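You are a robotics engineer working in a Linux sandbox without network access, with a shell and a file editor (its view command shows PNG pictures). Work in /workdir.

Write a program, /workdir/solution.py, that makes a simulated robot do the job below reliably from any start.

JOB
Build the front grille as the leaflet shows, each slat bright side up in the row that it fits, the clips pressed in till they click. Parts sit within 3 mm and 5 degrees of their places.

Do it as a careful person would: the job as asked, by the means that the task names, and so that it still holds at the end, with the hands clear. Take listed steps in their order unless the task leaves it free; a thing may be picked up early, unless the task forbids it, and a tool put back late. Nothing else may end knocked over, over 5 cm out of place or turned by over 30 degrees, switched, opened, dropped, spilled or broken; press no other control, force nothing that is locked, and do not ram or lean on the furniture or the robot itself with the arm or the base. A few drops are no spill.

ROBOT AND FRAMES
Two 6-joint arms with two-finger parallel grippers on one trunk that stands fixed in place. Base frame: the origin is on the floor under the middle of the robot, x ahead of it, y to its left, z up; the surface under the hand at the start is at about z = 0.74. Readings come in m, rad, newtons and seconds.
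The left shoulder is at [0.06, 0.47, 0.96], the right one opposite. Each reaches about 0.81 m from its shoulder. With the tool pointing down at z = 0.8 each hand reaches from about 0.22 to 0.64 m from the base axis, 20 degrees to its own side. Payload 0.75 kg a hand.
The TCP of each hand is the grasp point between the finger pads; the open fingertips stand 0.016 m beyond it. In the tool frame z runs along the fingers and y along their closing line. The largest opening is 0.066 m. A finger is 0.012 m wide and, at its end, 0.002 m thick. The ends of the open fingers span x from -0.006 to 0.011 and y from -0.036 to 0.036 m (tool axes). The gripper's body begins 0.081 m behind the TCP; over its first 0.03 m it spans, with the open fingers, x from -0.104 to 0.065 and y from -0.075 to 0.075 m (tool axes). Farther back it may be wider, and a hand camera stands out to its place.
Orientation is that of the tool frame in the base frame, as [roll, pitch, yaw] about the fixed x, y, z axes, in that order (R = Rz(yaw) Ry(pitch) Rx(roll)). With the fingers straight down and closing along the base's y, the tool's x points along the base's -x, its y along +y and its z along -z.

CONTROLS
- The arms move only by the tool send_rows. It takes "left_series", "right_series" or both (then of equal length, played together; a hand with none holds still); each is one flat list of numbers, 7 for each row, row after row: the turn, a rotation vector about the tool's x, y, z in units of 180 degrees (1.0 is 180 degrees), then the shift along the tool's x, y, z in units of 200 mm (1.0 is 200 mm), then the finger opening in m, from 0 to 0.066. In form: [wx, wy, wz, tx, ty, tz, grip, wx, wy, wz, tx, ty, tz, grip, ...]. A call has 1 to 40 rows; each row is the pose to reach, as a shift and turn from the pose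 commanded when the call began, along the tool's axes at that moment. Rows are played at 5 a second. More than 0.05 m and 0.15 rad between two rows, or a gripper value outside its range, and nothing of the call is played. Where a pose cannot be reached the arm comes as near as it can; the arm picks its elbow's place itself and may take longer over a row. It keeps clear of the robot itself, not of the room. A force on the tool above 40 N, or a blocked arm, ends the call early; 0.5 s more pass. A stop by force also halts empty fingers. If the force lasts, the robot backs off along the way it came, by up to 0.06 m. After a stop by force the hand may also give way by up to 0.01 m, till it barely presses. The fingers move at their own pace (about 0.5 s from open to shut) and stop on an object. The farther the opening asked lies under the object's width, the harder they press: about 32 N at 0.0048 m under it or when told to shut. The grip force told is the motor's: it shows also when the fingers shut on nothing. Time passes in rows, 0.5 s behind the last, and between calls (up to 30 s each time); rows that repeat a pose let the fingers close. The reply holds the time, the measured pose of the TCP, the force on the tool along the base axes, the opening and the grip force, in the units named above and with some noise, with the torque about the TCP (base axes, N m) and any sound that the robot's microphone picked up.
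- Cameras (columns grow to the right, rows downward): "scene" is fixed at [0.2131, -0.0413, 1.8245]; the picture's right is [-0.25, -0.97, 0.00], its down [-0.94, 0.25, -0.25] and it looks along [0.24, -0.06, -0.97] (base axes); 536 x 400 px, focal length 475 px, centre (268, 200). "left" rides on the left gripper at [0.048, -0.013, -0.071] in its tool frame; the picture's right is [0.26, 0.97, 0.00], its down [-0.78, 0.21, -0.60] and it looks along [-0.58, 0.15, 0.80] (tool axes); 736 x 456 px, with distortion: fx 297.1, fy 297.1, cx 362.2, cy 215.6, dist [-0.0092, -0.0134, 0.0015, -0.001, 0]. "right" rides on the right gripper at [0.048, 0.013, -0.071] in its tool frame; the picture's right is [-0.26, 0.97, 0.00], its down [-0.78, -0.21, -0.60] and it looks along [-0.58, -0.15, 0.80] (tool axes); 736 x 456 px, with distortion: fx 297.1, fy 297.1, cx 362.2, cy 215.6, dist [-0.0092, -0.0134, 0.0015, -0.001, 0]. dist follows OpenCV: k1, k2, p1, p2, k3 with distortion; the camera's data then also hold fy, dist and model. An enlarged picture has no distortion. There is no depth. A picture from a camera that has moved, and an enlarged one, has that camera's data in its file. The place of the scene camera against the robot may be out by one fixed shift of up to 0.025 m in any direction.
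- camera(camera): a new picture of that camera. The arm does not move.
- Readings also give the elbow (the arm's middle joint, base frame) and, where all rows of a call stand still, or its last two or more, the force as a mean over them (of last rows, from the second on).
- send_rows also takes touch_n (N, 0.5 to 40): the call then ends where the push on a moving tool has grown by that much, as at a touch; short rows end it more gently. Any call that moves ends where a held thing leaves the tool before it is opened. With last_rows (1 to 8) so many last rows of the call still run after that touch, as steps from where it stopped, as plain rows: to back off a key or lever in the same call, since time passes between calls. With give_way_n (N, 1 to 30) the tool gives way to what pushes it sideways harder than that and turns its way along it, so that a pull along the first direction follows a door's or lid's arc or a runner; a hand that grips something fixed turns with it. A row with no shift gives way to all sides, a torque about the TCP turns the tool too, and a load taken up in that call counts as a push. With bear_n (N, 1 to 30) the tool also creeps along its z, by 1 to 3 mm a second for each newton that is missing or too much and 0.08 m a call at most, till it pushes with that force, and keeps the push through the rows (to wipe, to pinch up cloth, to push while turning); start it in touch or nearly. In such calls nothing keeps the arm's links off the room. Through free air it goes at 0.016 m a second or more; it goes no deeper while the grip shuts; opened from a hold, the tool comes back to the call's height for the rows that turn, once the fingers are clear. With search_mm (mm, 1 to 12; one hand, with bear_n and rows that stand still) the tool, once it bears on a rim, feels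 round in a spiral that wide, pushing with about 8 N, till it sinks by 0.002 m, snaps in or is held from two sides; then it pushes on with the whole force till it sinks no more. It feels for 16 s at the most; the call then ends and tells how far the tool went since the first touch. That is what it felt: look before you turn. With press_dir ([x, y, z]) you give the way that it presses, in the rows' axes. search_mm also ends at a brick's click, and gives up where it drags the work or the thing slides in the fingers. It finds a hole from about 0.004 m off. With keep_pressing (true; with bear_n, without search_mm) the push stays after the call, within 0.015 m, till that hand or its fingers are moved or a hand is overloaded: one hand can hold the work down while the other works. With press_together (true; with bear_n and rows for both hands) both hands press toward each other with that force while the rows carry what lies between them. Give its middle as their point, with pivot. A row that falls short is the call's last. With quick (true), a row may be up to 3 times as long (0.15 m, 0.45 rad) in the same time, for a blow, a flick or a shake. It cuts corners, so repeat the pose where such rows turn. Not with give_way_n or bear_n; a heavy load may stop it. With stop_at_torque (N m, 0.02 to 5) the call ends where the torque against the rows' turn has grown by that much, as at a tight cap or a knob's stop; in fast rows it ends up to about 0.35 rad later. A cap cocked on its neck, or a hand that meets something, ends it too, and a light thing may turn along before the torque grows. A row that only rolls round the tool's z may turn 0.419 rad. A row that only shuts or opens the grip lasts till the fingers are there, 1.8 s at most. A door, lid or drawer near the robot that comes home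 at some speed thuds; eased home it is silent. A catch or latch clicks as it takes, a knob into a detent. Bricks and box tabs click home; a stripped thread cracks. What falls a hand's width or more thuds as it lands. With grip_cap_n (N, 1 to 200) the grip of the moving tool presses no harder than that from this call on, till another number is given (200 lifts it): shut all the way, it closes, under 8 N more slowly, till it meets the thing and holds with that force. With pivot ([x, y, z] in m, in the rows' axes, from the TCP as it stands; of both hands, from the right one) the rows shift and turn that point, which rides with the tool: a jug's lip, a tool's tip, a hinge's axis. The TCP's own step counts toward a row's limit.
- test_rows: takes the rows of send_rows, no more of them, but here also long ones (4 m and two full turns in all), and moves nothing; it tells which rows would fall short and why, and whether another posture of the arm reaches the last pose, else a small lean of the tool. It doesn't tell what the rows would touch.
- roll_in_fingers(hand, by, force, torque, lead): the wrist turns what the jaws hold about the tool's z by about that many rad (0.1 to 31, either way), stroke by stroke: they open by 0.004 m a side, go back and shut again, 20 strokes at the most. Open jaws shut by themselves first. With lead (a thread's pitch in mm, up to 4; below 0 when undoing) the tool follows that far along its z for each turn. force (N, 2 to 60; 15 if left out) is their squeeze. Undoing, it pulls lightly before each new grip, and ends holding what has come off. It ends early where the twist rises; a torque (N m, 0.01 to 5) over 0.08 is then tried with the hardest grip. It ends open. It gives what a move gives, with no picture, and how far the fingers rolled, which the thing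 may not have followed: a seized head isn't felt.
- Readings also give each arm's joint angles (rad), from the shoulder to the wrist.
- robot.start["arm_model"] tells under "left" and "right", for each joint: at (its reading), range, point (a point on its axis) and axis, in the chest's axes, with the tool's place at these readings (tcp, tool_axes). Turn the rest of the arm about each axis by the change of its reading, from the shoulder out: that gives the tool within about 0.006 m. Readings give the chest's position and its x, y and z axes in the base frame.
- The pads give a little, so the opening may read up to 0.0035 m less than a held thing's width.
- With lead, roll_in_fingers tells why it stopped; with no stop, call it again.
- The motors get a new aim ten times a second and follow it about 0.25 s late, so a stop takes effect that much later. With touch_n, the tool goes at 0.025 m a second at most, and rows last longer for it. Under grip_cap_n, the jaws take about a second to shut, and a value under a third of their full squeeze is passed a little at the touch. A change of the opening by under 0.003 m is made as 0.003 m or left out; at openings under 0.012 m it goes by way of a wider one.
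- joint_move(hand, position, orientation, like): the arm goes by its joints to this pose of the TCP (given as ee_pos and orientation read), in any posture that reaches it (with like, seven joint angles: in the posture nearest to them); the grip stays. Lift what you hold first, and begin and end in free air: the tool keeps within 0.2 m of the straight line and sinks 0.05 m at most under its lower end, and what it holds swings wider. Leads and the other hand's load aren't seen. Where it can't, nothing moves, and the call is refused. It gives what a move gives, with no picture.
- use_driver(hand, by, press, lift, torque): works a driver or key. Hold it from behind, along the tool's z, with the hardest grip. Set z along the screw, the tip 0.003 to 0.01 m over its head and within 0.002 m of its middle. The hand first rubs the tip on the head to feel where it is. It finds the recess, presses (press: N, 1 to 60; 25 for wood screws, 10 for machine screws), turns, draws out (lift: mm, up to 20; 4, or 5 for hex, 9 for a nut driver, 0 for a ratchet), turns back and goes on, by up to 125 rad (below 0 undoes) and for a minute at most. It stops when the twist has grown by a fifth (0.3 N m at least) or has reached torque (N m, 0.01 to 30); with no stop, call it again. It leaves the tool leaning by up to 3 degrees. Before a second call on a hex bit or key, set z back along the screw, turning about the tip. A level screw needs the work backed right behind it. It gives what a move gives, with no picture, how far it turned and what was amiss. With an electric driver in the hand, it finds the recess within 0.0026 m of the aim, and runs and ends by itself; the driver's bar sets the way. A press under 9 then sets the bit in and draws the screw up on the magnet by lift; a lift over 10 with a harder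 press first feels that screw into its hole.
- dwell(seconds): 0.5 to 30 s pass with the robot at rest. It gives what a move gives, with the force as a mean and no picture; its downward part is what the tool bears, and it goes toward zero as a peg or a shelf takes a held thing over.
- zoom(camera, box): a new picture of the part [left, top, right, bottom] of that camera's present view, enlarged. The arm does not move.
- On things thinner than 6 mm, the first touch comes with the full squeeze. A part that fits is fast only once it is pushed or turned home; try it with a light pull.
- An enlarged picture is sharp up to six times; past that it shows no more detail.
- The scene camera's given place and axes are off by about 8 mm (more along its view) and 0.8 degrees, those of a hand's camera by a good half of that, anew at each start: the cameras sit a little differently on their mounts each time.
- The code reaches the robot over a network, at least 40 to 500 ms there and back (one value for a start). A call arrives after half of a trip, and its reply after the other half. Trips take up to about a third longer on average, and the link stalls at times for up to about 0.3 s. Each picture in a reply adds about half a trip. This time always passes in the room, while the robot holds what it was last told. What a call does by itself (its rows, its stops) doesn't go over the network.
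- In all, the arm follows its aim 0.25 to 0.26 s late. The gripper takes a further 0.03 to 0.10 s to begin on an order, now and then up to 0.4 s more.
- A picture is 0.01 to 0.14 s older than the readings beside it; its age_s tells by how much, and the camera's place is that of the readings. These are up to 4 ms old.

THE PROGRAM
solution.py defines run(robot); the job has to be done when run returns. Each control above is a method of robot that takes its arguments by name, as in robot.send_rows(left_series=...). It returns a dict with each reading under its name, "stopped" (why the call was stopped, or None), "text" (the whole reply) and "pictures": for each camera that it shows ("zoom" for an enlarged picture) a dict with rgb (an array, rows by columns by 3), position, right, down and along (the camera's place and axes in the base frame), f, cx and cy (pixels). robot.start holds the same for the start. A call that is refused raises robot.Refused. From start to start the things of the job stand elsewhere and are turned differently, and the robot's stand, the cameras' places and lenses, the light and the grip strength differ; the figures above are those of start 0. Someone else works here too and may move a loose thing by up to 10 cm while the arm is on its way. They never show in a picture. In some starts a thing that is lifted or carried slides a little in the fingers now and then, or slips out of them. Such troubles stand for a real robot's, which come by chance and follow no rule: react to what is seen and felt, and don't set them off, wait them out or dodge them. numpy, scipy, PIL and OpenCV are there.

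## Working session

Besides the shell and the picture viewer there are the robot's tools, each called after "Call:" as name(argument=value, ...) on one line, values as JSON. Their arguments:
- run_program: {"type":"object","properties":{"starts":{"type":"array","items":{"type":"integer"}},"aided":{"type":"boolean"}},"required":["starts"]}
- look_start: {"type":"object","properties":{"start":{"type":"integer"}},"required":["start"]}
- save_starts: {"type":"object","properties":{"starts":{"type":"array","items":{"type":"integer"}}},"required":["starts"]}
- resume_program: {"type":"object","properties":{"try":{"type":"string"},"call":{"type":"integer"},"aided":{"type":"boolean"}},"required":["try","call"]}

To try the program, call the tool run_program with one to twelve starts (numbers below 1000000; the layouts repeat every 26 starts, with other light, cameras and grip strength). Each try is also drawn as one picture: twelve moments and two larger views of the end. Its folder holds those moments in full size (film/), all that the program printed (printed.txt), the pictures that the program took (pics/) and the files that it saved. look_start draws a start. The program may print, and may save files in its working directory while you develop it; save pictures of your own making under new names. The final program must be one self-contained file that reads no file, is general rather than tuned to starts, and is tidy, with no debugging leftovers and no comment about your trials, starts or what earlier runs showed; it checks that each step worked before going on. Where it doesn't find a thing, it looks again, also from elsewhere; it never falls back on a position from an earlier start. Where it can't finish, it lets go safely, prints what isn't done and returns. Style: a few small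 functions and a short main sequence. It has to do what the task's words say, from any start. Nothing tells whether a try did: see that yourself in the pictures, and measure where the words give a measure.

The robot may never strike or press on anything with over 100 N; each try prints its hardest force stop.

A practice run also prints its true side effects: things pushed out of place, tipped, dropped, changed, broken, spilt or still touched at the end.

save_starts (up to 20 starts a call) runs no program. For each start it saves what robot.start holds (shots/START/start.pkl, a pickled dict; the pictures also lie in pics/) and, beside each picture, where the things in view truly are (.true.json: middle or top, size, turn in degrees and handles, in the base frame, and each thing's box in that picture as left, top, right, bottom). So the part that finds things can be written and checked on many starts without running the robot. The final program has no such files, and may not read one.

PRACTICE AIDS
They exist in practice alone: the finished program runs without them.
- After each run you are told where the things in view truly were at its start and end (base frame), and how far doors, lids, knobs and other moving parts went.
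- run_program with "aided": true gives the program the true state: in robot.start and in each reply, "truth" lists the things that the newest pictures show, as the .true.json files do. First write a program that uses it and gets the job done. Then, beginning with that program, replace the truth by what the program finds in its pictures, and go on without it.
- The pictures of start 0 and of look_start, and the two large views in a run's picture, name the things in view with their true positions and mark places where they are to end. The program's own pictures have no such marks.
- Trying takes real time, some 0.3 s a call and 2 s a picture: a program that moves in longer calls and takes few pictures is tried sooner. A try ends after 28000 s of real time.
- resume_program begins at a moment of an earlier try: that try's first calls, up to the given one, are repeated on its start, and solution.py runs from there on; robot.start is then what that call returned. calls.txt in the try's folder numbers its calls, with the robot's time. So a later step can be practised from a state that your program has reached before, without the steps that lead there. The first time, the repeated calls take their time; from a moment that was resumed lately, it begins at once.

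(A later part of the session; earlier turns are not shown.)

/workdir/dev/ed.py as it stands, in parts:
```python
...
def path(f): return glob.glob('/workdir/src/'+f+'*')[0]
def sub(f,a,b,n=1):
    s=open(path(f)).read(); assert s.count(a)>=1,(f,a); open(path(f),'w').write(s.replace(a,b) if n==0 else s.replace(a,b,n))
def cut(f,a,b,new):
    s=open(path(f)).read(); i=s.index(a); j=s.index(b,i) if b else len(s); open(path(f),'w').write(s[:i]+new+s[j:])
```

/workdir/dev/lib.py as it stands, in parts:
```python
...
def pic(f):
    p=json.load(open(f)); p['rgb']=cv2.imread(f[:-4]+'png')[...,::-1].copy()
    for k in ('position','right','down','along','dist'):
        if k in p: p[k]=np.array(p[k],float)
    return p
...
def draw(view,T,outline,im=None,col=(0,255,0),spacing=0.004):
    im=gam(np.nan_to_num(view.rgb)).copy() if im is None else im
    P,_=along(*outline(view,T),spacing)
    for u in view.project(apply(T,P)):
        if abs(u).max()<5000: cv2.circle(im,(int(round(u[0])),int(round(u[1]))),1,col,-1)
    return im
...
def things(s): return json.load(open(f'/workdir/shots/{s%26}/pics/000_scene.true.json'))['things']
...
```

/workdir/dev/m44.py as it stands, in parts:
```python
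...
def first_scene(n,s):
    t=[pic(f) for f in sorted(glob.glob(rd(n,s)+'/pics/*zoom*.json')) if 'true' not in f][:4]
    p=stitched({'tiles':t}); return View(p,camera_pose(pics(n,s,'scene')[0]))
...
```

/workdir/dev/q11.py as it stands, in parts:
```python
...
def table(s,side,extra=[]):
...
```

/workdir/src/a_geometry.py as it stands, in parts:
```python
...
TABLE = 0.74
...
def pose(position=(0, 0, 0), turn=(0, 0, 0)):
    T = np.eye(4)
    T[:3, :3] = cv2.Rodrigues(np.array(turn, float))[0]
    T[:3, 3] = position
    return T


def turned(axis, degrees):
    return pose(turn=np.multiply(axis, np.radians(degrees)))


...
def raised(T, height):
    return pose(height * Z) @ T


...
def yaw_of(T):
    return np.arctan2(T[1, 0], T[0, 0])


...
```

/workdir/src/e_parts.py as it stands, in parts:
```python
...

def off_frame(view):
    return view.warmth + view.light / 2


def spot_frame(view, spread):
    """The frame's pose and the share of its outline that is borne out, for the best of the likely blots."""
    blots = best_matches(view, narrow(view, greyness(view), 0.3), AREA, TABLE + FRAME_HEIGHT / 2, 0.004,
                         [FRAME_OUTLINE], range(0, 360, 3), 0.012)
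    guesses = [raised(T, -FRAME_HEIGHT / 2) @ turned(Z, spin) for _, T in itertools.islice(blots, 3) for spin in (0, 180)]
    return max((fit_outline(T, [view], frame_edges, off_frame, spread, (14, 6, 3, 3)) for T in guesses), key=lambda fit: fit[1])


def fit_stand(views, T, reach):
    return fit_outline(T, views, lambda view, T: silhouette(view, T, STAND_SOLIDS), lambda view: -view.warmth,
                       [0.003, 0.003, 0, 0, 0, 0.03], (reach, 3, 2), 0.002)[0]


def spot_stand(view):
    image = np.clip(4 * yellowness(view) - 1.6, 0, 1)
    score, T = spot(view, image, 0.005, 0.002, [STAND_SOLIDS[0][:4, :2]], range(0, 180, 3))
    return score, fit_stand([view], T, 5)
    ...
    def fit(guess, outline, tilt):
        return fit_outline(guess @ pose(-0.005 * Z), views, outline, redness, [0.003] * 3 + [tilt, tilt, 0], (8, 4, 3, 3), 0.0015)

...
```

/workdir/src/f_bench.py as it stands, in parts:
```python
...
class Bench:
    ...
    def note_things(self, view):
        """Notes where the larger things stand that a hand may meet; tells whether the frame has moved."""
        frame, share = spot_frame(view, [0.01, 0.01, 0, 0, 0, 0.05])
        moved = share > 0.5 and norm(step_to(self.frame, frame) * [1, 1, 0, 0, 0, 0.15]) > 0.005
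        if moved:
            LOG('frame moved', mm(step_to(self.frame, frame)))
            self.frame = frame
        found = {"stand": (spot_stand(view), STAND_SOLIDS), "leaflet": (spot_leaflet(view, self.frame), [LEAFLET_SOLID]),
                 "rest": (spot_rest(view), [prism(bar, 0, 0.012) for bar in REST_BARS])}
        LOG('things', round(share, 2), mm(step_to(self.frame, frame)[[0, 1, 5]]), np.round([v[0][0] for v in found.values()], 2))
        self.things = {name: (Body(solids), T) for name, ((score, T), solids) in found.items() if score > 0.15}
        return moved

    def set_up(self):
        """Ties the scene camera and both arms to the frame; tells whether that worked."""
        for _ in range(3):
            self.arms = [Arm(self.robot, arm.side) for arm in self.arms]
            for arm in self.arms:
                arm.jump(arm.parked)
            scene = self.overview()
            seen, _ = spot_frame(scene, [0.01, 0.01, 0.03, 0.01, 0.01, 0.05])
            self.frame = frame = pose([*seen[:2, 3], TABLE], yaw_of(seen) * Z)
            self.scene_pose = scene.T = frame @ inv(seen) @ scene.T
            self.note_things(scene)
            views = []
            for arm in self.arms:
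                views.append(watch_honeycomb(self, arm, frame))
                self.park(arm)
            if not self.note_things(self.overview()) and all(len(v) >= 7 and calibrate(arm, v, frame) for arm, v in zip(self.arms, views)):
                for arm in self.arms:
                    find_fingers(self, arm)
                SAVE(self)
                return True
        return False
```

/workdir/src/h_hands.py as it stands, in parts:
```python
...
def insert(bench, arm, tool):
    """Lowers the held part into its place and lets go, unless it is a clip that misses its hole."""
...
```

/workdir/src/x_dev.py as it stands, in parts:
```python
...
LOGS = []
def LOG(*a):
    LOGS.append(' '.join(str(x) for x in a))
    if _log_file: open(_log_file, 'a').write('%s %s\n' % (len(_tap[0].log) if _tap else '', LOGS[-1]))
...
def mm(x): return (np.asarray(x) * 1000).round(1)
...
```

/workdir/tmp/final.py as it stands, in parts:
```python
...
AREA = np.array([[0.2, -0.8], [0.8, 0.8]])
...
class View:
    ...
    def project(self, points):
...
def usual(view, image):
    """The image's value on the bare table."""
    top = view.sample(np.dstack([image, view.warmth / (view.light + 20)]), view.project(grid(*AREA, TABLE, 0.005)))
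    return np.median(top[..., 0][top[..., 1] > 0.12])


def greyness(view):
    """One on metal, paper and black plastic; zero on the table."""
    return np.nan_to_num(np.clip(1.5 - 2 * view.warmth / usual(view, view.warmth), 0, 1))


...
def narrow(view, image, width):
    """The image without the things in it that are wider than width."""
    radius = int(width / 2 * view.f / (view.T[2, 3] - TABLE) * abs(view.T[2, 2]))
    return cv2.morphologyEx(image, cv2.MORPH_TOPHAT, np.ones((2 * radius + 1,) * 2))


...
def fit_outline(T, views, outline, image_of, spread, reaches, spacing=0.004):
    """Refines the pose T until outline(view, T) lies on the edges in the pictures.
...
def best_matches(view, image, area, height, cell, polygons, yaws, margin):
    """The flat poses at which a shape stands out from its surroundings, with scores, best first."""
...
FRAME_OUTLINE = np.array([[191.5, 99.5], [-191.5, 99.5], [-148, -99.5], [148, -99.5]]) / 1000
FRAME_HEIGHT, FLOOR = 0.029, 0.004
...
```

```bash
cd /workdir && cat src/i_job.py src/x_dev.py src/x_full.py src/x_scene.py; cat dev/m44.py; cat dev/lg.sh; cat dev/ed.py
```

```text
# ---------------------------------------------------------------- the job

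TRIES = 8
DECK = 0.024
TAPS = np.insert([[0, 0], [0, 0], *circle(0.0022, 5), *circle(0.004, 7)], 2, 0, axis=1)
GRILLE = Body([prism(FRAME_OUTLINE, 0, FRAME_HEIGHT), prism(SURROUND_OUTER, 0, 0.036)])
EASY = 8.5
HEADS = [prism(circle(0.009) + hole, DECK, 0.051) for hole in HOLES]
ROWS = 0.054 - 0.027 * np.arange(5)
OPEN_GRILLE = Body([prism(FRAME_OUTLINE, 0, FLOOR)] + [prism(rail, 0, 0.036) for rail in RAILS]
                   + [box([-0.14, y - 0.005, 0], [0.14, y + 0.005, DECK - 0.002]) for y in ROWS])


def move_part(bench, part, T, things, targets, chance):
    """Takes the part at T to whichever target is the easiest; returns that target's index."""
    def puts(arms, held=None):
        return [put for target in targets for put in holds(arms, part, target, fixed + things[:1], [0.009], held=held)]

    fixed = bench.obstacles()
    takes = [take._replace(cost=2.5 * take.cost + chance()) for take in takes_of(bench.arms, part, T, fixed + things)]
    if not takes:
        raise Trouble("the part lies where no hand can take it")
    ends = puts(bench.arms)
    take = (plan(bench, part, takes, ends) or sorted(takes, key=lambda take: take.cost))[0]
    arm = pick(bench, part, T, eased(part, T, take, fixed + things) if part.is_clip else take)
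    taps = iter(TAPS)
    for _ in TAPS:
        if part.is_clip:
            inspect_clip(bench, arm)
        chain = plan(bench, part, [Hold(arm, arm.grasp, arm.tool(), None, 0)], ends + puts([arm], arm.grasp))
        if not chain:
            break
        if len(chain) > 2:
            arm = hand_over(bench, arm, chain[1])
            continue
        insert(bench, arm, pose(next(taps)) @ chain[1].tool)
        if not arm.load:
            return np.argmin([norm((target - chain[1].tool)[:3, 3]) for target in targets])
    raise Trouble("the part does not get into its place")


def slat_guesses(bench, length):
    for view in bench.sightings():
        score, surround = spot_surround(bench.scene)
        view = view.without(surround, SURROUND_SOLIDS, 6) if score > 0.45 else view
        yield from (T for T, _ in sorted(spot_slats(view), key=lambda slat: abs(slat[1] - length)))


def look_at_bar(bench, guess, again=True):
    """Views centred on the bar at the guess, and the poses of that bar and of those beside it."""
    views = bench.look_across(guess, 0.25, SLAT_GAZES)
    if not views:
        return [], []
    bars = spot_slats(views[0].without(bench.frame, bench.grille, 1), guess[:2, 3] + [[-0.25], [0.25]])
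    aside = [(abs(apply(inv(guess), T[:3, 3])[1]), T) for T, _ in bars]
    bar = next((T for distance, T in aside if distance < 0.015), guess)
    if again and norm((bar - guess)[:2, 3]) > 0.02:
        return look_at_bar(bench, bar, False)
    return views, [bar] + [T for distance, T in aside if distance < 0.06 and T is not bar]


def find_slat(bench, length):
    """The pose and length of the slat of this length, and the other slats near it."""
    for guess in slat_guesses(bench, length):
        views, bars = look_at_bar(bench, guess)
        slats = [measure_slat(views, T) or (raised(T, -0.004), 0.3) for T in bars]
        for T, found in slats:
            if found == length:
                return T, length, [(slat_part(other).body, S) for S, other in slats if norm((S - T)[:3, 3]) > 0.008]
    raise Trouble("the slat is nowhere to be seen")


def slat_seat(bench, row):
    return bench.frame @ pose([0, ROWS[row], 0.016])


def fit_slat(bench, chance, row):
    """Sets the slat into its row; one of another length that lies there is taken out instead."""
    T, length, neighbours = bench.stray or find_slat(bench, SLAT_LENGTHS[row])
    floor = Body([prism(FRAME_OUTLINE, 0, 0.008)]), bench.frame
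    seats = [slat_seat(bench, row)] if length == SLAT_LENGTHS[row] else []
    move_part(bench, slat_part(length), T, [floor] + neighbours, seats, chance)


def slat_sits(bench, row):
    """Whether the right slat lies in this row, bright side up and with both ends down."""
    views = bench.look_across(slat_seat(bench, row), 0.27, SLAT_GAZES)
    bench.measure_frame(views)
    seat, ends = slat_seat(bench, row), np.outer([-0.15, 0.15], X) + 0.007 * Z
    T, length = measure_slat(views, raised(seat, 0.012)) or (None, None)
    LOG('SEATED', length and mm(step_to(np.eye(4), inv(seat) @ T)))
    bench.stray = length and (T, length, [])
    return length == SLAT_LENGTHS[row] and norm(apply(T, ends) - apply(seat, ends), axis=1).max() < 0.006


def measure_surround(bench, guess, on_frame):
    """The surround's pose near the guess; None if it is not there."""
    views = bench.look_across(guess, 0.27, WIDE_GAZES)
    if views:
        T, share = fit_outline(guess, views, surround_edges, lambda view: -view.light if on_frame else view.warmth,
                               [0.01, 0.01, 0.004, 0.02, 0.02, 0.05], (14, 6, 3, 3))
        LOG('surround', round(share, 2), mm(step_to(guess, T)))
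        return T if share > 0.55 else None


def find_surround(bench):
    if bench.stray is not None:
        return bench.stray
    for view in bench.sightings():
        score, guess = spot_surround(view)
        T = measure_surround(bench, guess, False) if score > 0.3 else None
        if T is not None:
            return T
    raise Trouble("the surround is nowhere to be seen")


def fit_surround(bench, chance):
    T = find_surround(bench)
    deck = Body([prism(FRAME_OUTLINE, 0, DECK)]), bench.frame
    move_part(bench, surround_part(), T, [deck], [raised(bench.frame, DECK)], chance)


def surround_sits(bench):
    """Whether the surround lies flat on the deck; if so, the frame's place is taken from it."""
    T, bench.stray = measure_surround(bench, raised(bench.frame, DECK), True), None
    if T is None:
        return False
    heights = apply(T, prism(SURROUND_OUTER, 0, 0))[:, 2] - TABLE - DECK
    LOG('SEATED', mm(heights[:4]))
    if -0.007 < heights.min() and heights.max() < 0.0035:
        bench.frame = pose([*T[:2, 3], TABLE], yaw_of(T) * Z)
        bench.grille[1:] = [prism(SURROUND_OUTER, 0, 0.04), *HEADS]
        return True
    if heights.mean() > 0:
        bench.stray = T
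    return False


def around_clip(bench, T, clips):
    fallen = GRILLE.distance(apply(inv(bench.frame), [T[:3, 3] * [1, 1, 0] + TABLE * Z])) < 0.001
    return [(OPEN_GRILLE if fallen else GRILLE, bench.frame)] + [(clip_part().body, S) for S in clips if S is not T]


def hardness(bench, T, clips, shift=0 * Z):
    """The cost of the easiest take of the clip at T, were it shifted along with the stand."""
    things = [(body, pose(shift * (name == "stand")) @ S) for name, (body, S) in bench.things.items()]
    takes = takes_of(bench.arms, clip_part(), pose(shift) @ T, things + around_clip(bench, T, clips))
    return min((take.cost for take in takes), default=40)


def clips_on_table(bench, view, visited, chance):
    """The clips at the view's dark spots, each with its hardness, till an easy one turns up."""
    found = []
    for place, _ in sorted(spot_clips(view), key=lambda spot: 6 * (spot[0][0] < 0.33) + 4 * spot[1] + chance()):
        if any(norm(place - other) < 0.025 for other in visited):
            continue
        visited.append(place)
        views = bench.look_around(np.r_[place[:2], TABLE + 0.015])
        clips = views and measure_clips([view.without(bench.frame, bench.grille, 1) for view in views], place)
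        if clips:
            bench.measure_stand(views)
        found += [(hardness(bench, T, clips), T) for T in clips if all(norm((T - S)[:3, 3]) > 0.008 for _, S in found)]
        LOG('hardness', [round(float(cost), 1) for cost, _ in found])
        if any(cost < EASY for cost, _ in found):
            break
    return found


def clips_on_grille(bench):
    """A clip that has fallen on the grille, if one is seen; it counts as an easy one."""
    def masked(views, T=bench.frame, solids=HEADS):
        return [view.without(T, solids, 3) for view in views]

    wide = masked([bench.scene] + bench.look_across(bench.frame, 0.27, WIDE_GAZES))
    for _ in range(3):
        score, place = max((spot_fallen_clip(view, bench.frame) for view in wide), key=lambda spot: spot[0])
        LOG('blot', round(score, 2), mm(apply(inv(bench.frame), place)[:2]))
        near = pose(place, yaw_of(bench.frame) * Z)
        close = masked(bench.look_across(near, 0.19, GAP_GAZES)) if score > 0.5 else []
        T = measure_fallen_clip(close, place) if close else None
        if T is not None:
            return [(0, T)]
        wide = masked(wide, near, [box([-0.015] * 3, [0.015] * 3)])
    return []


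def find_clips(bench, chance):
    """Some loose clips, the easiest first, and whether that one is easy."""
    visited = []
    for count, view in enumerate(bench.sightings()):
        found = clips_on_table(bench, view, visited, chance) or count == 0 and clips_on_grille(bench)
        if found:
            found.sort(key=lambda clip: clip[0] + chance() / 3)
            return [T for _, T in found], found[0][0] < EASY
    raise Trouble("no clip is to be seen")


def stand_hold(bench, shift):
    """The best hold on a post by which the stand can be slid that far; None if there is none."""
    part, (body, T) = stand_part(), bench.things["stand"]
    things = [thing for thing in bench.obstacles() if thing[0] is not body] + [(GRILLE, bench.frame)]
    starts, ends = (holds(bench.arms, part, S, things, [0.012]) for S in (T, pose(shift) @ T))
    pairs = [(a.cost + b.cost, a) for a in starts for b in ends if a.arm is b.arm and a.grasp is b.grasp]
    return min(pairs, key=lambda pair: pair[0], default=(0, None))[1]


def helpful_shift(bench, clips):
    """The free shift of the stand that makes the clips on it easiest to take; None if none helps."""
    (stand, T), clip = bench.things["stand"], clip_part().body
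    riders = [S for S in clips if gap(clip, S, stand, T) < 0.006]
    things = [thing for thing in bench.obstacles() if thing[0] is not stand] + [(GRILLE, bench.frame)]
    things += [(clip, S) for S in clips if gap(clip, S, stand, T) >= 0.006]
    options = [(sum(hardness(bench, S, []) for S in riders) - 2, None)]
    for shift in map(np.array, itertools.product((0, -0.03, -0.06), (-0.18, -0.1, 0.1, 0.18), [0])):
        way = [(stand, pose(share * shift) @ T) for share in (0.25, 0.5, 0.75, 1)]
        if riders and gaps(way, things).min() > 0.012:
            options.append((sum(hardness(bench, S, [], shift) for S in riders) + 10 * norm(shift), shift))
    options.sort(key=lambda option: option[0])
    LOG('shifts', *['%.1f %s' % (cost, shift if shift is None else mm(shift[:2])) for cost, shift in options[:4]], [round(float(o[0]) + 2, 1) for o in options if o[1] is None])
    return next(shift for _, shift in options if shift is None or stand_hold(bench, shift))


def slide_stand(bench, shift):
    take = stand_hold(bench, shift)
    if take is None:
        raise Trouble("the stand is out of reach")
    approach(bench, take.arm, take.tool)
    if grasp_part(stand_part(), take):
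        try:
            take.arm.slide(pose(shift) @ take.tool, 0.003)
        finally:
            let_go(take.arm)
    take.arm.slide(raised(take.arm.tool(), LIFT), 0.008)


def return_stand(bench, _):
    slide_stand(bench, -stand_offset(bench))


def stand_is_home(bench):
    return norm(stand_offset(bench)) < 0.02


def stand_offset(bench):
    """How far the stand is from where it stood before it was drawn near."""
    bench.note_things(bench.overview())
    if "stand" not in bench.things:
        raise Trouble("the stand is not to be seen")
    bench.measure_stand(bench.look_around(bench.things["stand"][1][:3, 3] + 0.02 * Z, 2))
    return bench.things["stand"][1][:3, 3] - bench.stand_home


def clip_seat(bench, hole, height):
    return bench.frame @ pose([*hole, DECK + SURROUND_HEIGHT + height])


def fit_clip(bench, chance):
    """Sets a clip into one of the open holes, or first draws its stand near."""
    if not surround_sits(bench) and len(bench.holes) == len(HOLES):
        return fit_surround(bench, chance)
    clips, easy = find_clips(bench, chance)
    if not easy and "stand" in bench.things and bench.stand_home is None:
        shift = helpful_shift(bench, clips)
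        if shift is not None:
            bench.stand_home = bench.things["stand"][1][:3, 3]
            return slide_stand(bench, shift)
    seats = [clip_seat(bench, hole, 0.004) for hole in bench.holes]
    index = move_part(bench, clip_part(), clips[0], around_clip(bench, clips[0], clips), seats, chance)
    bench.holes.insert(0, bench.holes.pop(index))


def has_clip(bench, hole):
    """Whether a clip's dark head covers the hole."""
    def light(view, points):
        return view.sample(view.light, view.project(apply(seat, np.insert(points, 2, 0, axis=1)))[None])

    seat, head, rail = clip_seat(bench, hole, 0.002), circle(0.0065), circle(0.004) - [0.028 * np.sign(hole[0]), 0]
    views = bench.look_across(seat, 0.2, [np.eye(4)])
    LOG('head', [round(float(np.percentile(light(view, head), 70) / np.median(light(view, rail))), 2) for view in views])
    return any(np.percentile(light(view, head), 70) < 0.7 * np.median(light(view, rail)) for view in views)


def clip_sits(bench):
    """Whether a clip stands in one of the open holes; if so, it is pressed till there is one more click."""
    for _ in range(4):
        surround_sits(bench)
        hole = next((hole for hole in bench.holes if has_clip(bench, hole)), None)
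        if hole is None:
            return False
        if bench.clicks() == bench.earlier_clicks:
            press(bench, clip_seat(bench, hole, 0.0022))
        if bench.clicks() > bench.earlier_clicks:
            break
    else:
        print("Not done: a clip stands in its hole but has not clicked")
    bench.holes.remove(hole)
    return True


# ---------------------------------------------------------------- the main sequence

def tried(bench, action, *arguments):
    """The action's result; None if it ran into trouble, was refused, or had too little in view for a fit."""
    try:
        return action(bench, *arguments)
    except (Trouble, bench.robot.Refused, ValueError, IndexError) as trouble:
        LOG('TROUBLE', trouble, '' if isinstance(trouble, Trouble) else 'Error ' + __import__('traceback').format_exc())
        print("Setback:", trouble)


def free_hand(bench, arm):
    """Raises the hand if it is low, and lays down what it still holds."""
    arm.rest()
    if arm.tool()[2, 3] < TABLE + 0.06:
        arm.slide(raised(arm.tool(), 0.05), 0.008)
    if arm.load and arm.width > SHUT:
        set_down(bench, arm)
    arm.load = None


def attempt(bench, work, check):
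    """Repeats a step, with more and more chance in its plan, till it is seen to be done."""
    rng = np.random.default_rng(0)
    bench.earlier, bench.stray, bench.earlier_clicks = None, None, bench.clicks()
    for count in range(TRIES):
        LOG('=====', NAME(bench, work), count)
        if not any(arm.load for arm in bench.arms):
            tried(bench, work, partial(rng.uniform, 0, 3 * count))
        for arm in bench.arms:
            tried(bench, free_hand, arm)
        if not any(arm.load for arm in bench.arms) and tried(bench, check):
            return True
    return False


def steps():
    """Each step's name, its work and its check, in the leaflet's order."""
    slats = [(f"slat {row + 1}", partial(fit_slat, row=row), partial(slat_sits, row=row)) for row in range(5)]
    clips = [(f"clip {count + 1}", fit_clip, clip_sits) for count in range(4)]
    return [*slats, ("the surround", fit_surround, surround_sits), *clips]


def run(robot):
    bench, left = Bench(robot), steps()
    if tried(bench, Bench.set_up):
        while left and attempt(bench, *left[0][1:]):
            left.pop(0)
    for name, _, _ in left:
        print("Not done:", name)
    if bench.stand_home is not None and not attempt(bench, return_stand, stand_is_home):
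        print("Not done: putting the clip stand back")
    tried(bench, Bench.park, *bench.arms)
import pickle
np.set_printoptions(precision=4, suppress=True, linewidth=200)
class Tap:
    def __init__(s, robot): s.robot, s.start, s.log = robot, robot.start, []; s.Refused = robot.Refused; s.truth = robot.start.get('truth'); _tap[:] = [s]; globals()['_log_file'] = 'log.txt'
    def __getattr__(s, name):
        def call(**kw):
            r = getattr(s.robot, name)(**kw)
            s.log.append((name, kw, {k: v for k, v in r.items() if k != 'pictures'})); s.pictures = r.get('pictures')
            if r.get('stopped'): LOG('STOP', name, r['stopped'])
            if r.get('truth'): s.truth = r['truth']
            return r
        return call
def tool(p, yaw=0, lean=0, leandir=0):
    a = np.radians(leandir)
    return pose(p, np.radians(lean) * np.array([np.sin(a), -np.cos(a), 0])) @ turned(Z, yaw) @ DOWN
def park(arm):
    s = np.sign(arm.shoulder[1]); return np.array([s * 1.07, -0.1, 1.6, 0, 1.5, 0])
def slim(v):
    d = dict(v.__dict__); d.pop('rgb'); d.pop('light'); d.pop('warmth'); return d
LOGS = []
def LOG(*a):
    LOGS.append(' '.join(str(x) for x in a))
    if _log_file: open(_log_file, 'a').write('%s %s\n' % (len(_tap[0].log) if _tap else '', LOGS[-1]))
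_log_file = None; _tap = []
def mm(x): return (np.asarray(x) * 1000).round(1)
OUT = {}
def SAVE(b): OUT['cal'] = {a.side: dict(base=a.base, offsets=a.offsets, mount=a.mount, tip=a.tip) for a in b.arms}; OUT['frame'] = b.frame; OUT['scene'] = b.scene_pose; OUT['given'] = {a.side: a.given_mount for a in b.arms}; OUT['shape'] = b.robot.start['pictures']['scene']['rgb'].shape
def truth(b, name):
    return [t for t in b.robot.truth or [] if name in t['name']]
def PEEK(arm):
    arm.look(); n = 'clip' if arm.load.body.radius < 0.05 else 'surround' if len(arm.load.twins) == 1 else 'grille slat'
    OUT.setdefault('peeks', []).append((len(arm.robot.log), arm.side, arm.tool(), arm.held, n, arm.robot.truth))
def NAME(b, work):
    if hasattr(work, 'keywords'): return 'slat %d' % (work.keywords['row'] + 1)
    return {'fit_surround': 'the surround', 'return_stand': 'the stand'}.get(work.__name__, 'clip %d' % (5 - len(b.holes)))
_run = run
def run(robot):
    robot = Tap(robot)
    try: _run(robot)
    except Exception:
        import traceback; t = traceback.format_exc(); LOG(t); print(t[-250:])
    finally:
        OUT['log'] = robot.log; pickle.dump(OUT, open('out.pkl', 'wb'))
def run(robot):
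    robot = Tap(robot); bench = Bench(robot)
    bench.overview()
    pickle.dump(dict(truth=robot.start['truth'] + robot.truth, scene=bench.scene_pose), open('out.pkl', 'wb'))
from lib import *
def first_scene(n,s):
    t=[pic(f) for f in sorted(glob.glob(rd(n,s)+'/pics/*zoom*.json')) if 'true' not in f][:4]
    p=stitched({'tiles':t}); return View(p,camera_pose(pics(n,s,'scene')[0]))
if __name__=='__main__':
    ims=[]
    for s in (1015,1016):
        v=first_scene(57,s); im=gam(v.rgb).copy()
        blots = best_matches(v, narrow(v, greyness(v), 0.3), AREA, TABLE + FRAME_HEIGHT / 2, 0.004,[FRAME_OUTLINE], range(0, 360, 3), 0.012)
        for sc,T in itertools.islice(blots,4):
            for spin in (0,180):
                F,share=fit_outline(raised(T,-FRAME_HEIGHT/2)@turned(Z,spin),[v],frame_edges,off_frame,[0.01, 0.01, 0.03, 0.01, 0.01, 0.05],(14,6,3,3))
                print(s,round(sc,2),mm(F[:3,3]),round(np.degrees(yaw_of(F))),round(share,2))
            draw(v,T,frame_edges,im)
        ims.append(np.hstack([cv2.resize(im,(700,520)),cv2.resize(np.uint8(np.dstack([255*narrow(v,greyness(v),0.3)]*3)),(700,520))]))
    cv2.imwrite('/workdir/tmp/m.png',np.vstack(ims)[...,::-1])
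#!/bin/bash
# lg.sh run start [pattern of lines to drop] [from call] [to call]
grep -v '^ \|^$' /workdir/runs/$(printf %03d $1)_start$2/log.txt | awk -v a=${4:-0} -v b=${5:-99999} '$1>=a && $1<=b' | grep -Ev " (${3:-zzz})" | tr -s ' ' | sed 's/\[ /[/g; s/ \]/]/g' | cut -c1-230
import glob
def path(f): return glob.glob('/workdir/src/'+f+'*')[0]
def sub(f,a,b,n=1):
    s=open(path(f)).read(); assert s.count(a)>=1,(f,a); open(path(f),'w').write(s.replace(a,b) if n==0 else s.replace(a,b,n))
def cut(f,a,b,new):
    s=open(path(f)).read(); i=s.index(a); j=s.index(b,i) if b else len(s); open(path(f),'w').write(s[:i]+new+s[j:])
```

```bash
cd /workdir && cat dev/lib.py | head -80; ls runs | wc -l; ls runs | sed 's/_start/ /' | awk '{a[$1]=a[$1]" "$2} END{for(k in a) print k, a[k]}' | sort | cut -c1-200; ls shots | wc -l; df -h . | tail -1
```

```text
import glob,json,pickle,time,sys,os
for f in sorted(glob.glob('/workdir/src/[a-w]_*.py')): exec(compile(open(f).read(),f,'exec'))
exec(open('/workdir/src/x_dev.py').read())
from u import mont,gam,rd,ld
def pic(f):
    p=json.load(open(f)); p['rgb']=cv2.imread(f[:-4]+'png')[...,::-1].copy()
    for k in ('position','right','down','along','dist'):
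        if k in p: p[k]=np.array(p[k],float)
    return p
def pics(n,s,kind='*'): return [pic(f) for f in sorted(glob.glob(rd(n,s)+f'/pics/*_{kind}.json')) if 'true' not in f]
class Fake:
    def __init__(s,start): s.start=pickle.load(open(f'/workdir/shots/{start%26}/start.pkl','rb')); s.queue=[]
    def camera(s,camera): return {'pictures':{camera:s.queue.pop(0)}}
    def zoom(s,camera,box): return {'pictures':{'zoom':s.queue.pop(0)}}
def asview(arm,p): arm.robot.queue=[p]; return arm.look()
def draw(view,T,outline,im=None,col=(0,255,0),spacing=0.004):
    im=gam(np.nan_to_num(view.rgb)).copy() if im is None else im
    P,_=along(*outline(view,T),spacing)
    for u in view.project(apply(T,P)):
        if abs(u).max()<5000: cv2.circle(im,(int(round(u[0])),int(round(u[1]))),1,col,-1)
    return im
def stitched(o):
    t=o['tiles']; p=dict(t[0]); p['rgb']=np.vstack([np.hstack([t[0]['rgb'],t[1]['rgb']]),np.hstack([t[2]['rgb'],t[3]['rgb']])]); return p
def survey(s): return ld(15 if s<12 else 16,s,'out.pkl')
def things(s): return json.load(open(f'/workdir/shots/{s%26}/pics/000_scene.true.json'))['things']
def calarm(s,side,c):
    a=Arm(Fake(s),side); a.base,a.offsets,a.mount,a.tip=c['base'],c['offsets'],c['mount'],c['tip']; return a
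def runarm(n,s,side,c):
    f=Fake(s); f.start['pictures'][side]=pics(n,s,side)[0]; a=Arm(f,side); a.base,a.offsets,a.mount,a.tip=c['base'],c['offsets'],c['mount'],c['tip']; return a
def runviews(n,s,lo=0,hi=99999,kinds=('left','right')):
    "calibrated hand views of a run, by call number"
    o=ld(n,s,'out.pkl'); files=sorted((f for f in glob.glob(rd(n,s)+'/pics/*.json') if 'true' not in f),key=lambda f:int(os.path.basename(f).split('_')[0]))
    calls=[(i+1,e) for i,e in enumerate(o['log']) if e[0] in('camera','zoom')]; files=files[len(files)-len(calls):]; out=[]
    for (c,e),f in zip(calls,files):
        side=e[1]['camera']
        if lo<=c<=hi and side in kinds:
            p=pic(f)
            if side=='scene': v=View(p,o['scene'])
            else:
                a=calarm(s,side,o['cal'][side]); a.given_mount=o['given'][side] if 'given' in o else a.given_mount
                a.take(next(x[2] for x in o['log'][c-1::-1] if side+'_grip_width' in x[2])); v=asview(a,p); v.tool=v.T@inv(a.mount)
            v.call,v.side,v.pic=c,side,p; out.append(v)
    return out,o
def rect(v,T,lo,hi,z,cell):
    return np.nan_to_num(v.sample(v.rgb,v.project(apply(T,grid(lo,hi,z,cell)))))[::-1]
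def bench_of(n,s):
    o=ld(n,s,'out.pkl'); b=Bench.__new__(Bench); b.arms=[calarm(s,side,o['cal'][side]) for side in ('left','right')]; b.frame=o['frame']
    b.things={k:(Body(v[0]),v[1]) for k,v in o.get('things',{}).items()}; b.grille=[prism(FRAME_OUTLINE,0,FRAME_HEIGHT)]; b.scene_pose=o['scene']
    for a in b.arms: a.goal=a.q=a.parked
    return b,o
174
003  0
004  0
005  0
006  0
007  0
008  0 10 15 9
009  1 15
010  1 15
011  1 15
012  1
013  0 17 18 7
014  0 17 18 7
015  0 1 10 11 2 3 4 5 6 7 8 9
016  12 13 14 15 16 17 18 19 20 21 22 23
017  13 19 22
018  5 9
019  0 1 3
020  0 2 9
021  9
022  9
023  9
024  9
025  1 17 18
026  18
027  18
028  18
029  0 1 10 13 14 18
030  13 14
031  26 27 30 32 34 36 37 38 39 40 41 42
032  41
033  26 27 34 36 39 44
034  34
035  26 27 30 32 36 44
036  27 30 32 38 42 44 46 51
037  29 37 39 41 43 48 49 51
041  124 129
042  107 109 111 112 135 140 145 151 154
043  129 135
044  107 129 135 145
045  110 116 118 120 124 140 41 49
046  116 118 120 122 124 129
047  116 118 120 122 124 129
048  118
049  122
050  120
051  129
052  118
053  118
054  120
055  129
056  129
057  1014 1015 1016 1017 1018 1019 1020 1021 1022
86
/dev/vda        252G   11G   71G  13% /
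```

```bash
cd /workdir/dev && python3 m44.py; cd ..; head -c 1500 runs/057_start1015/log.txt; ls runs/057_start1015 runs/057_start1015/pics | head -40
```

```text
1015 0.71 [ 401.3 -146.3  811.3] -92 0.65
1015 0.71 [ 438.7 -159.5  771.4] 82 0.24
1015 0.42 [ 783.4 -227.8  638.3] -96 0.12
1015 0.42 [ 728.5 -225.3  736.4] 84 0.14
1015 0.33 [ 464.1 -598.5  709.9] -94 0.95
1015 0.33 [ 433.6 -582.   732.6] 86 0.3
1015 0.31 [440.1 161.4 740.9] -1 0.29
1015 0.31 [436.  161.8 750.5] 179 0.27
1016 0.61 [393.6 -99.2 806.8] -85 0.64
1016 0.61 [388.6 -91.4 814.5] 95 0.37
1016 0.39 [521.3 244.8 685.1] 0 0.14
1016 0.39 [512.7 238.4 708.9] 175 0.15
1016 0.33 [ 449.4 -545.5  729.1] 125 0.95
1016 0.33 [ 451.3 -548.4  729.8] -55 0.59
1016 0.29 [821.4 -13.3 700.3] 118 0.12
1016 0.29 [784.6   6.9 739.3] -73 0.09
6 frame moved [-51.1 426.2   0.    0.    0.   27.4]
6 things 0.51 [0. 0. 0.] [0.74 0.84 0.34]
6 TROUBLE the left hand cannot look at the frame 
runs/057_start1015:
calls.txt
film
film.png
log.txt
out.pkl
pics
printed.txt
solution.py

runs/057_start1015/pics:
000_left.json
000_left.png
000_right.json
000_right.png
000_scene.json
000_scene.png
004_zoom.json
004_zoom.png
005_zoom.json
005_zoom.png
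006_zoom.json
006_zoom.png
007_zoom.json
007_zoom.png
```

```bash
cd /workdir/dev && cat > m45.py <<'E'
from m44 import *
ims=[]
for s in (1015,1016):
    v=first_scene(57,s); im=gam(v.rgb).copy()
    blots = best_matches(v, narrow(v, greyness(v), 0.3), AREA, TABLE + FRAME_HEIGHT / 2, 0.004,[FRAME_OUTLINE], range(0, 360, 3), 0.012)
    sc,T=next(blots); T=raised(T,-FRAME_HEIGHT/2)
    draw(v,T,frame_edges,im,(255,0,0))
    F,share=max((fit_outline(T@turned(Z,spin),[v],frame_edges,off_frame,[0.01, 0.01, 0.03, 0.01, 0.01, 0.05],(14,6,3,3)) for spin in (0,180)),key=lambda f:f[1])
    draw(v,F,frame_edges,im)
    c=v.project(T[:3,3]).astype(int); r=260
    crop=lambda i:i[max(0,c[1]-r):c[1]+r,max(0,c[0]-r):c[0]+r]
    g=lambda x:np.uint8(np.dstack([np.clip(x,0,255)]*3))
    ims.append(np.hstack([cv2.resize(crop(i),(520,520)) for i in (im,g(255*greyness(v)),g(off_frame(v)*1.5+30))]))
    print([t for t in things(s) if 'frame' in t['name']])
cv2.imwrite('/workdir/tmp/m.png',np.vstack(ims)[...,::-1])
E
python3 m45.py; cat ../runs/057_start1015/printed.txt | head -30
```

```text
[{'name': 'grille frame', 'centre': [0.411, -0.13, 0.755], 'size': [0.383, 0.199, 0.029], 'yaw': -92.0, 'tilt': 0, 'foot_top_z': [0.74, 0.769], 'box': [230, 148, 382, 290]}]
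[{'name': 'grille frame', 'centre': [0.398, -0.108, 0.755], 'size': [0.383, 0.199, 0.029], 'yaw': -90.0, 'tilt': 0, 'foot_top_z': [0.74, 0.769], 'box': [225, 136, 295, 233]}]
Setback: the left hand cannot look at the frame
Not done: slat 1
Not done: slat 2
Not done: slat 3
Not done: slat 4
Not done: slat 5
Not done: the surround
Not done: clip 1
Not done: clip 2
Not done: clip 3
Not done: clip 4
```

View /workdir/tmp/m.png

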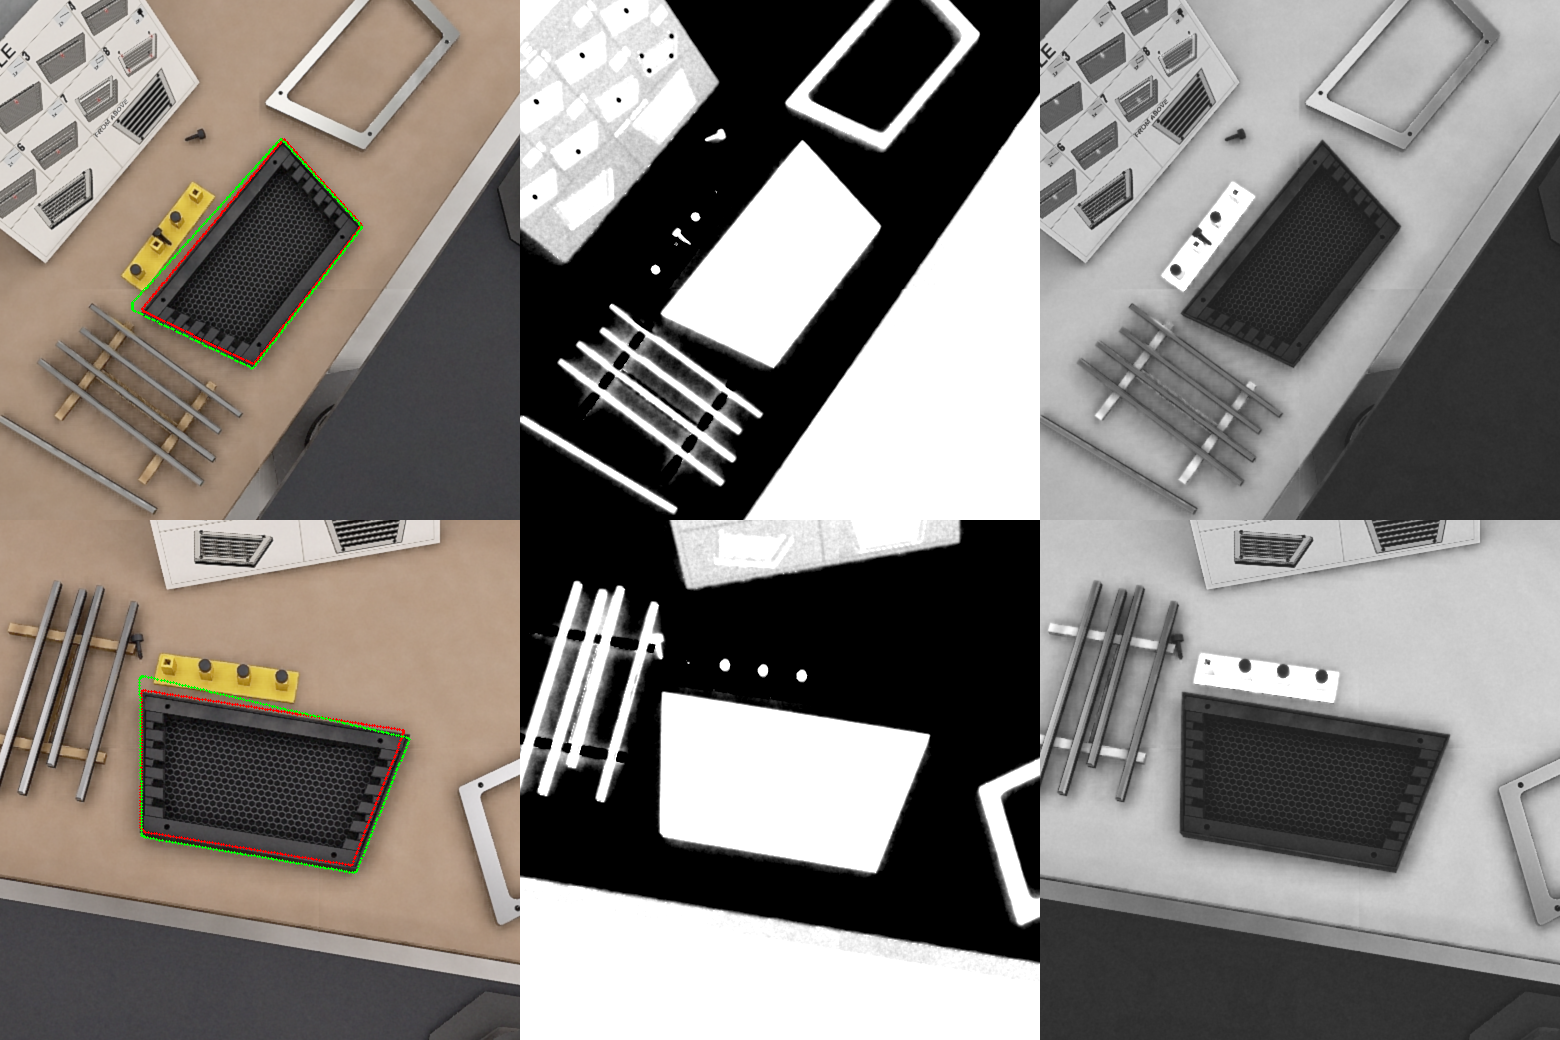

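```bash
cd /workdir && python3 - <<'E'
import sys; sys.path.insert(0,'dev')
from ed import *
cut('e_','def off_frame','def fit_stand','''def off_frame(view):
    """Low on the dark frame, and no higher on anything else than on the table."""
    image = view.warmth + view.light / 2
    return np.minimum(image, usual(view, image))


def spot_frame(view, spread):
    """How well the best of the likely blots is filled and outlined like the frame, and its pose."""
    blots = best_matches(view, narrow(view, greyness(view), 0.3), AREA, TABLE + FRAME_HEIGHT / 2, 0.004,
                         [FRAME_OUTLINE], range(0, 360, 3), 0.012)
    fits = []
    for (score, guess), spin in itertools.product(itertools.islice(blots, 3), (0, 180)):
        guess = raised(guess, -FRAME_HEIGHT / 2) @ turned(Z, spin)
        T, share = fit_outline(guess, [view], frame_edges, off_frame, spread, (14, 6, 3, 3))
        fits.append((score * share, T))
    LOG('frames', np.round(sorted(fit[0] for fit in fits)[::-1][:3], 2))
    return max(fits, key=lambda fit: fit[0])


''')
sub('f_',"""        frame, share = spot_frame(view, [0.01, 0.01, 0, 0, 0, 0.05])
        moved = share > 0.5 and""","""        share, frame = spot_frame(view, [0.01, 0.01, 0, 0, 0, 0.05])
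        moved = share > 0.4 and""")
sub('f_',"seen, _ = spot_frame(","_, seen = spot_frame(")
E
cd dev; cat > m46.py <<'E'
from m44 import *
import re
from multiprocessing import Pool
def one(d):
    n,s=map(int,re.findall(r'\d+',os.path.basename(d)))
    fs=[f for f in sorted(glob.glob(d+'/pics/*zoom*.json')) if 'true' not in f][:4]
    if len(fs)<4: return
    t=[pic(f) for f in fs]
    if t[0]['position'][2]<1.3 or any(x['rgb'].shape!=t[0]['rgb'].shape or abs(x['f']-t[0]['f'])>1 for x in t): return
    v=first_scene(n,s); LOGS.clear()
    sc,T=spot_frame(v,[0.01, 0.01, 0.03, 0.01, 0.01, 0.05])
    tr=[t for t in things(s) if 'frame' in t['name']][0]
    e=T[:3,3]-[*tr['centre'][:2],TABLE]; dy=(np.degrees(yaw_of(T))-tr['yaw']+180)%360-180
    return n,s,LOGS[-1],mm(e).round(),round(dy,1)
if __name__=='__main__':
    ds={}
    for d in sorted(glob.glob('/workdir/runs/*')):
        if os.path.exists(d+'/pics/004_zoom.json') or os.path.exists(d+'/pics/003_zoom.json'): ds[d.split('start')[1]]=d
    with Pool(2) as p:
        for r in p.imap(one,list(ds.values())):
            if r: print(*r)
E
OMP_NUM_THREADS=1 python3 m46.py
```

```text
29 0 frames [0.79 0.43 0.3 ] [18. 15.  5.] -0.5
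19 3 frames [0.57 0.42 0.16] [ 17. -21.  11.] 0.2
17 22 frames [0.75 0.42 0.23] [ 5.  0. 10.] -0.2
29 13 frames [0.7  0.38 0.33] [-5. 17. 11.] 0.0
17 19 frames [0.82 0.44 0.22] [-10.  -5.   1.] -0.1
18 5 frames [0.73 0.39 0.36] [-3. 20. 16.] -0.1
20 9 frames [0.76 0.41 0.2 ] [  8. -18.  17.] 0.1
29 1 frames [0.75 0.43 0.3 ] [-23.  -6.   6.] -0.3
20 2 frames [0.79 0.53 0.29] [12. -3.  7.] -1.1
25 17 frames [0.62 0.33 0.09] [-12. -12.  20.] -0.5
29 18 frames [0.7  0.37 0.28] [24. 10. 13.] -0.4
29 10 frames [0.76 0.41 0.1 ] [-4.  4.  9.] -0.0
29 14 frames [0.78 0.42 0.32] [ 6. -4. 10.] 0.0
35 26 frames [0.72 0.41 0.4 ] [ -2. -29.  19.] -0.4
36 27 frames [0.69 0.36 0.36] [ 7.  2. 16.] 0.4
36 30 frames [0.62 0.35 0.28] [ 19. -12.  24.] 0.4
36 32 frames [0.81 0.44 0.22] [-13.  25.  -9.] 0.2
34 34 frames [0.65 0.35 0.15] [-7. -8. 16.] 0.3
35 36 frames [0.79 0.42 0.31] [14. -5.  3.] -0.0
37 37 frames [0.68 0.36 0.32] [ 7. -8. 19.] 0.5
36 38 frames [0.73 0.39 0.32] [11.  9.  9.] 0.0
37 39 frames [0.7  0.38 0.35] [-15. -18.   2.] 0.4
31 40 frames [0.79 0.43 0.33] [10. -8.  8.] 0.7
45 41 frames [0.8  0.43 0.37] [ -5. -13.   1.] -1.6
36 42 frames [0.76 0.53 0.26] [-14.  -1.   3.] -0.0
36 44 frames [0.67 0.38 0.35] [-12.  26.  24.] -0.3
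36 46 frames [0.72 0.39 0.35] [-23.  -8.  15.] 0.5
37 51 frames [0.74 0.39 0.25] [20.  6. 11.] -0.8
37 29 frames [0.78 0.42 0.35] [-27.   6.  -1.] -0.6
37 43 frames [0.76 0.41 0.33] [-9.  4. 12.] 0.8
37 48 frames [0.82 0.44 0.29] [22. 12. -2.] 0.0
45 49 frames [0.41 0.26 0.16] [ -5. -21.  -6.] -0.9
47 124 frames [0.62 0.46 0.16] [ 5. -4. 10.] 0.1
47 129 frames [0.53 0.45 0.44] [23.  2. 11.] -0.2
44 107 frames [0.57 0.31 0.13] [-10.  -4.  -2.] -0.7
42 109 frames [0.53 0.24 0.16] [-14. -18.  37.] -0.8
42 111 frames [0.57 0.31 0.26] [ -8. -11.   7.] -0.8
42 112 frames [0.55 0.29 0.13] [-1. 18. 13.] 0.8
44 135 frames [0.42 0.39 0.39] [-22. 501. -64.] 89.9
45 140 frames [0.59 0.33 0.21] [ 3. 10. 24.] -0.7
44 145 frames [0.41 0.29 0.1 ] [ -3. -28.  18.] -1.1
42 151 frames [0.66 0.48 0.21] [-2. 15. 21.] 0.3
42 154 frames [0.63 0.37 0.11] [-4. -2. 12.] -0.7
45 110 frames [0.49 0.33 0.19] [-12. -23.  24.] 0.2
47 116 frames [0.76 0.41 0.33] [13.  4. 14.] 0.4
47 118 frames [0.79 0.42 0.33] [-3.  7. 10.] 0.5
47 120 frames [0.72 0.4  0.34] [-8. -2.  4.] 0.1
47 122 frames [0.82 0.44 0.33] [ 37. -10.  -2.] -0.4
57 1014 frames [0.66 0.37 0.27] [25.  6. 23.] -0.1
57 1015 frames [0.71 0.39 0.32] [ -6. -27.  11.] -0.5
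57 1016 frames [0.61 0.32 0.32] [-0. 12. 28.] -0.4
57 1017 frames [0.62 0.33 0.31] [ 17. -15.  26.] -0.1
57 1018 frames [0.71 0.38 0.12] [21. -8. 12.] 0.6
57 1019 frames [0.84 0.44 0.33] [5. 8. 2.] -0.0
57 1020 frames [0.68 0.37 0.31] [ 20. -17.  17.] 0.3
57 1021 frames [0.73 0.39 0.35] [20. -4. 14.] -0.8
57 1022 frames [0.72 0.54 0.17] [ -3. -11.  -2.] 0.5
```

```bash
cd /workdir/dev && cat > m45.py <<'E'
from m44 import *
ims=[]
for n,s in eval(sys.argv[1]):
    v=first_scene(n,s); im=gam(v.rgb).copy(); g=narrow(v, greyness(v), 0.3)
    blots = best_matches(v, g, AREA, TABLE + FRAME_HEIGHT / 2, 0.004,[FRAME_OUTLINE], range(0, 360, 3), 0.012)
    for sc,T in itertools.islice(blots,3):
        T=raised(T,-FRAME_HEIGHT/2)
        draw(v,T,frame_edges,im,(255,0,0))
        F,share=max((fit_outline(T@turned(Z,spin),[v],frame_edges,off_frame,[0.01, 0.01, 0.03, 0.01, 0.01, 0.05],(14,6,3,3)) for spin in (0,180)),key=lambda f:f[1])
        draw(v,F,frame_edges,im); print(s,round(sc,2),round(share,2),mm(F[:3,3]))
    G=lambda x:np.uint8(np.dstack([np.clip(x,0,255)]*3))
    ims.append(np.hstack([cv2.resize(i,(536,400)) for i in (im,G(255*greyness(v)),G(255*g))]))
cv2.imwrite('/workdir/tmp/m.png',np.vstack(ims)[...,::-1])
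E
python3 m45.py "[(45,49),(44,135),(44,145)]"
```

```text
49 0.57 0.24 [ 736.1 -303.2  740. ]
49 0.47 0.87 [393.7 -92.4 734.2]
49 0.44 0.36 [487.5 278.8 741.1]
135 0.62 0.67 [402.8 387.8 676.4]
135 0.55 0.72 [ 423.2 -109.1  755. ]
135 0.39 0.05 [370.6 696.4 756. ]
145 0.54 0.77 [394.8   7.6 758.2]
145 0.48 0.1 [322.1 609.7 749.6]
145 0.45 0.23 [414.   40.4 648.8]
```

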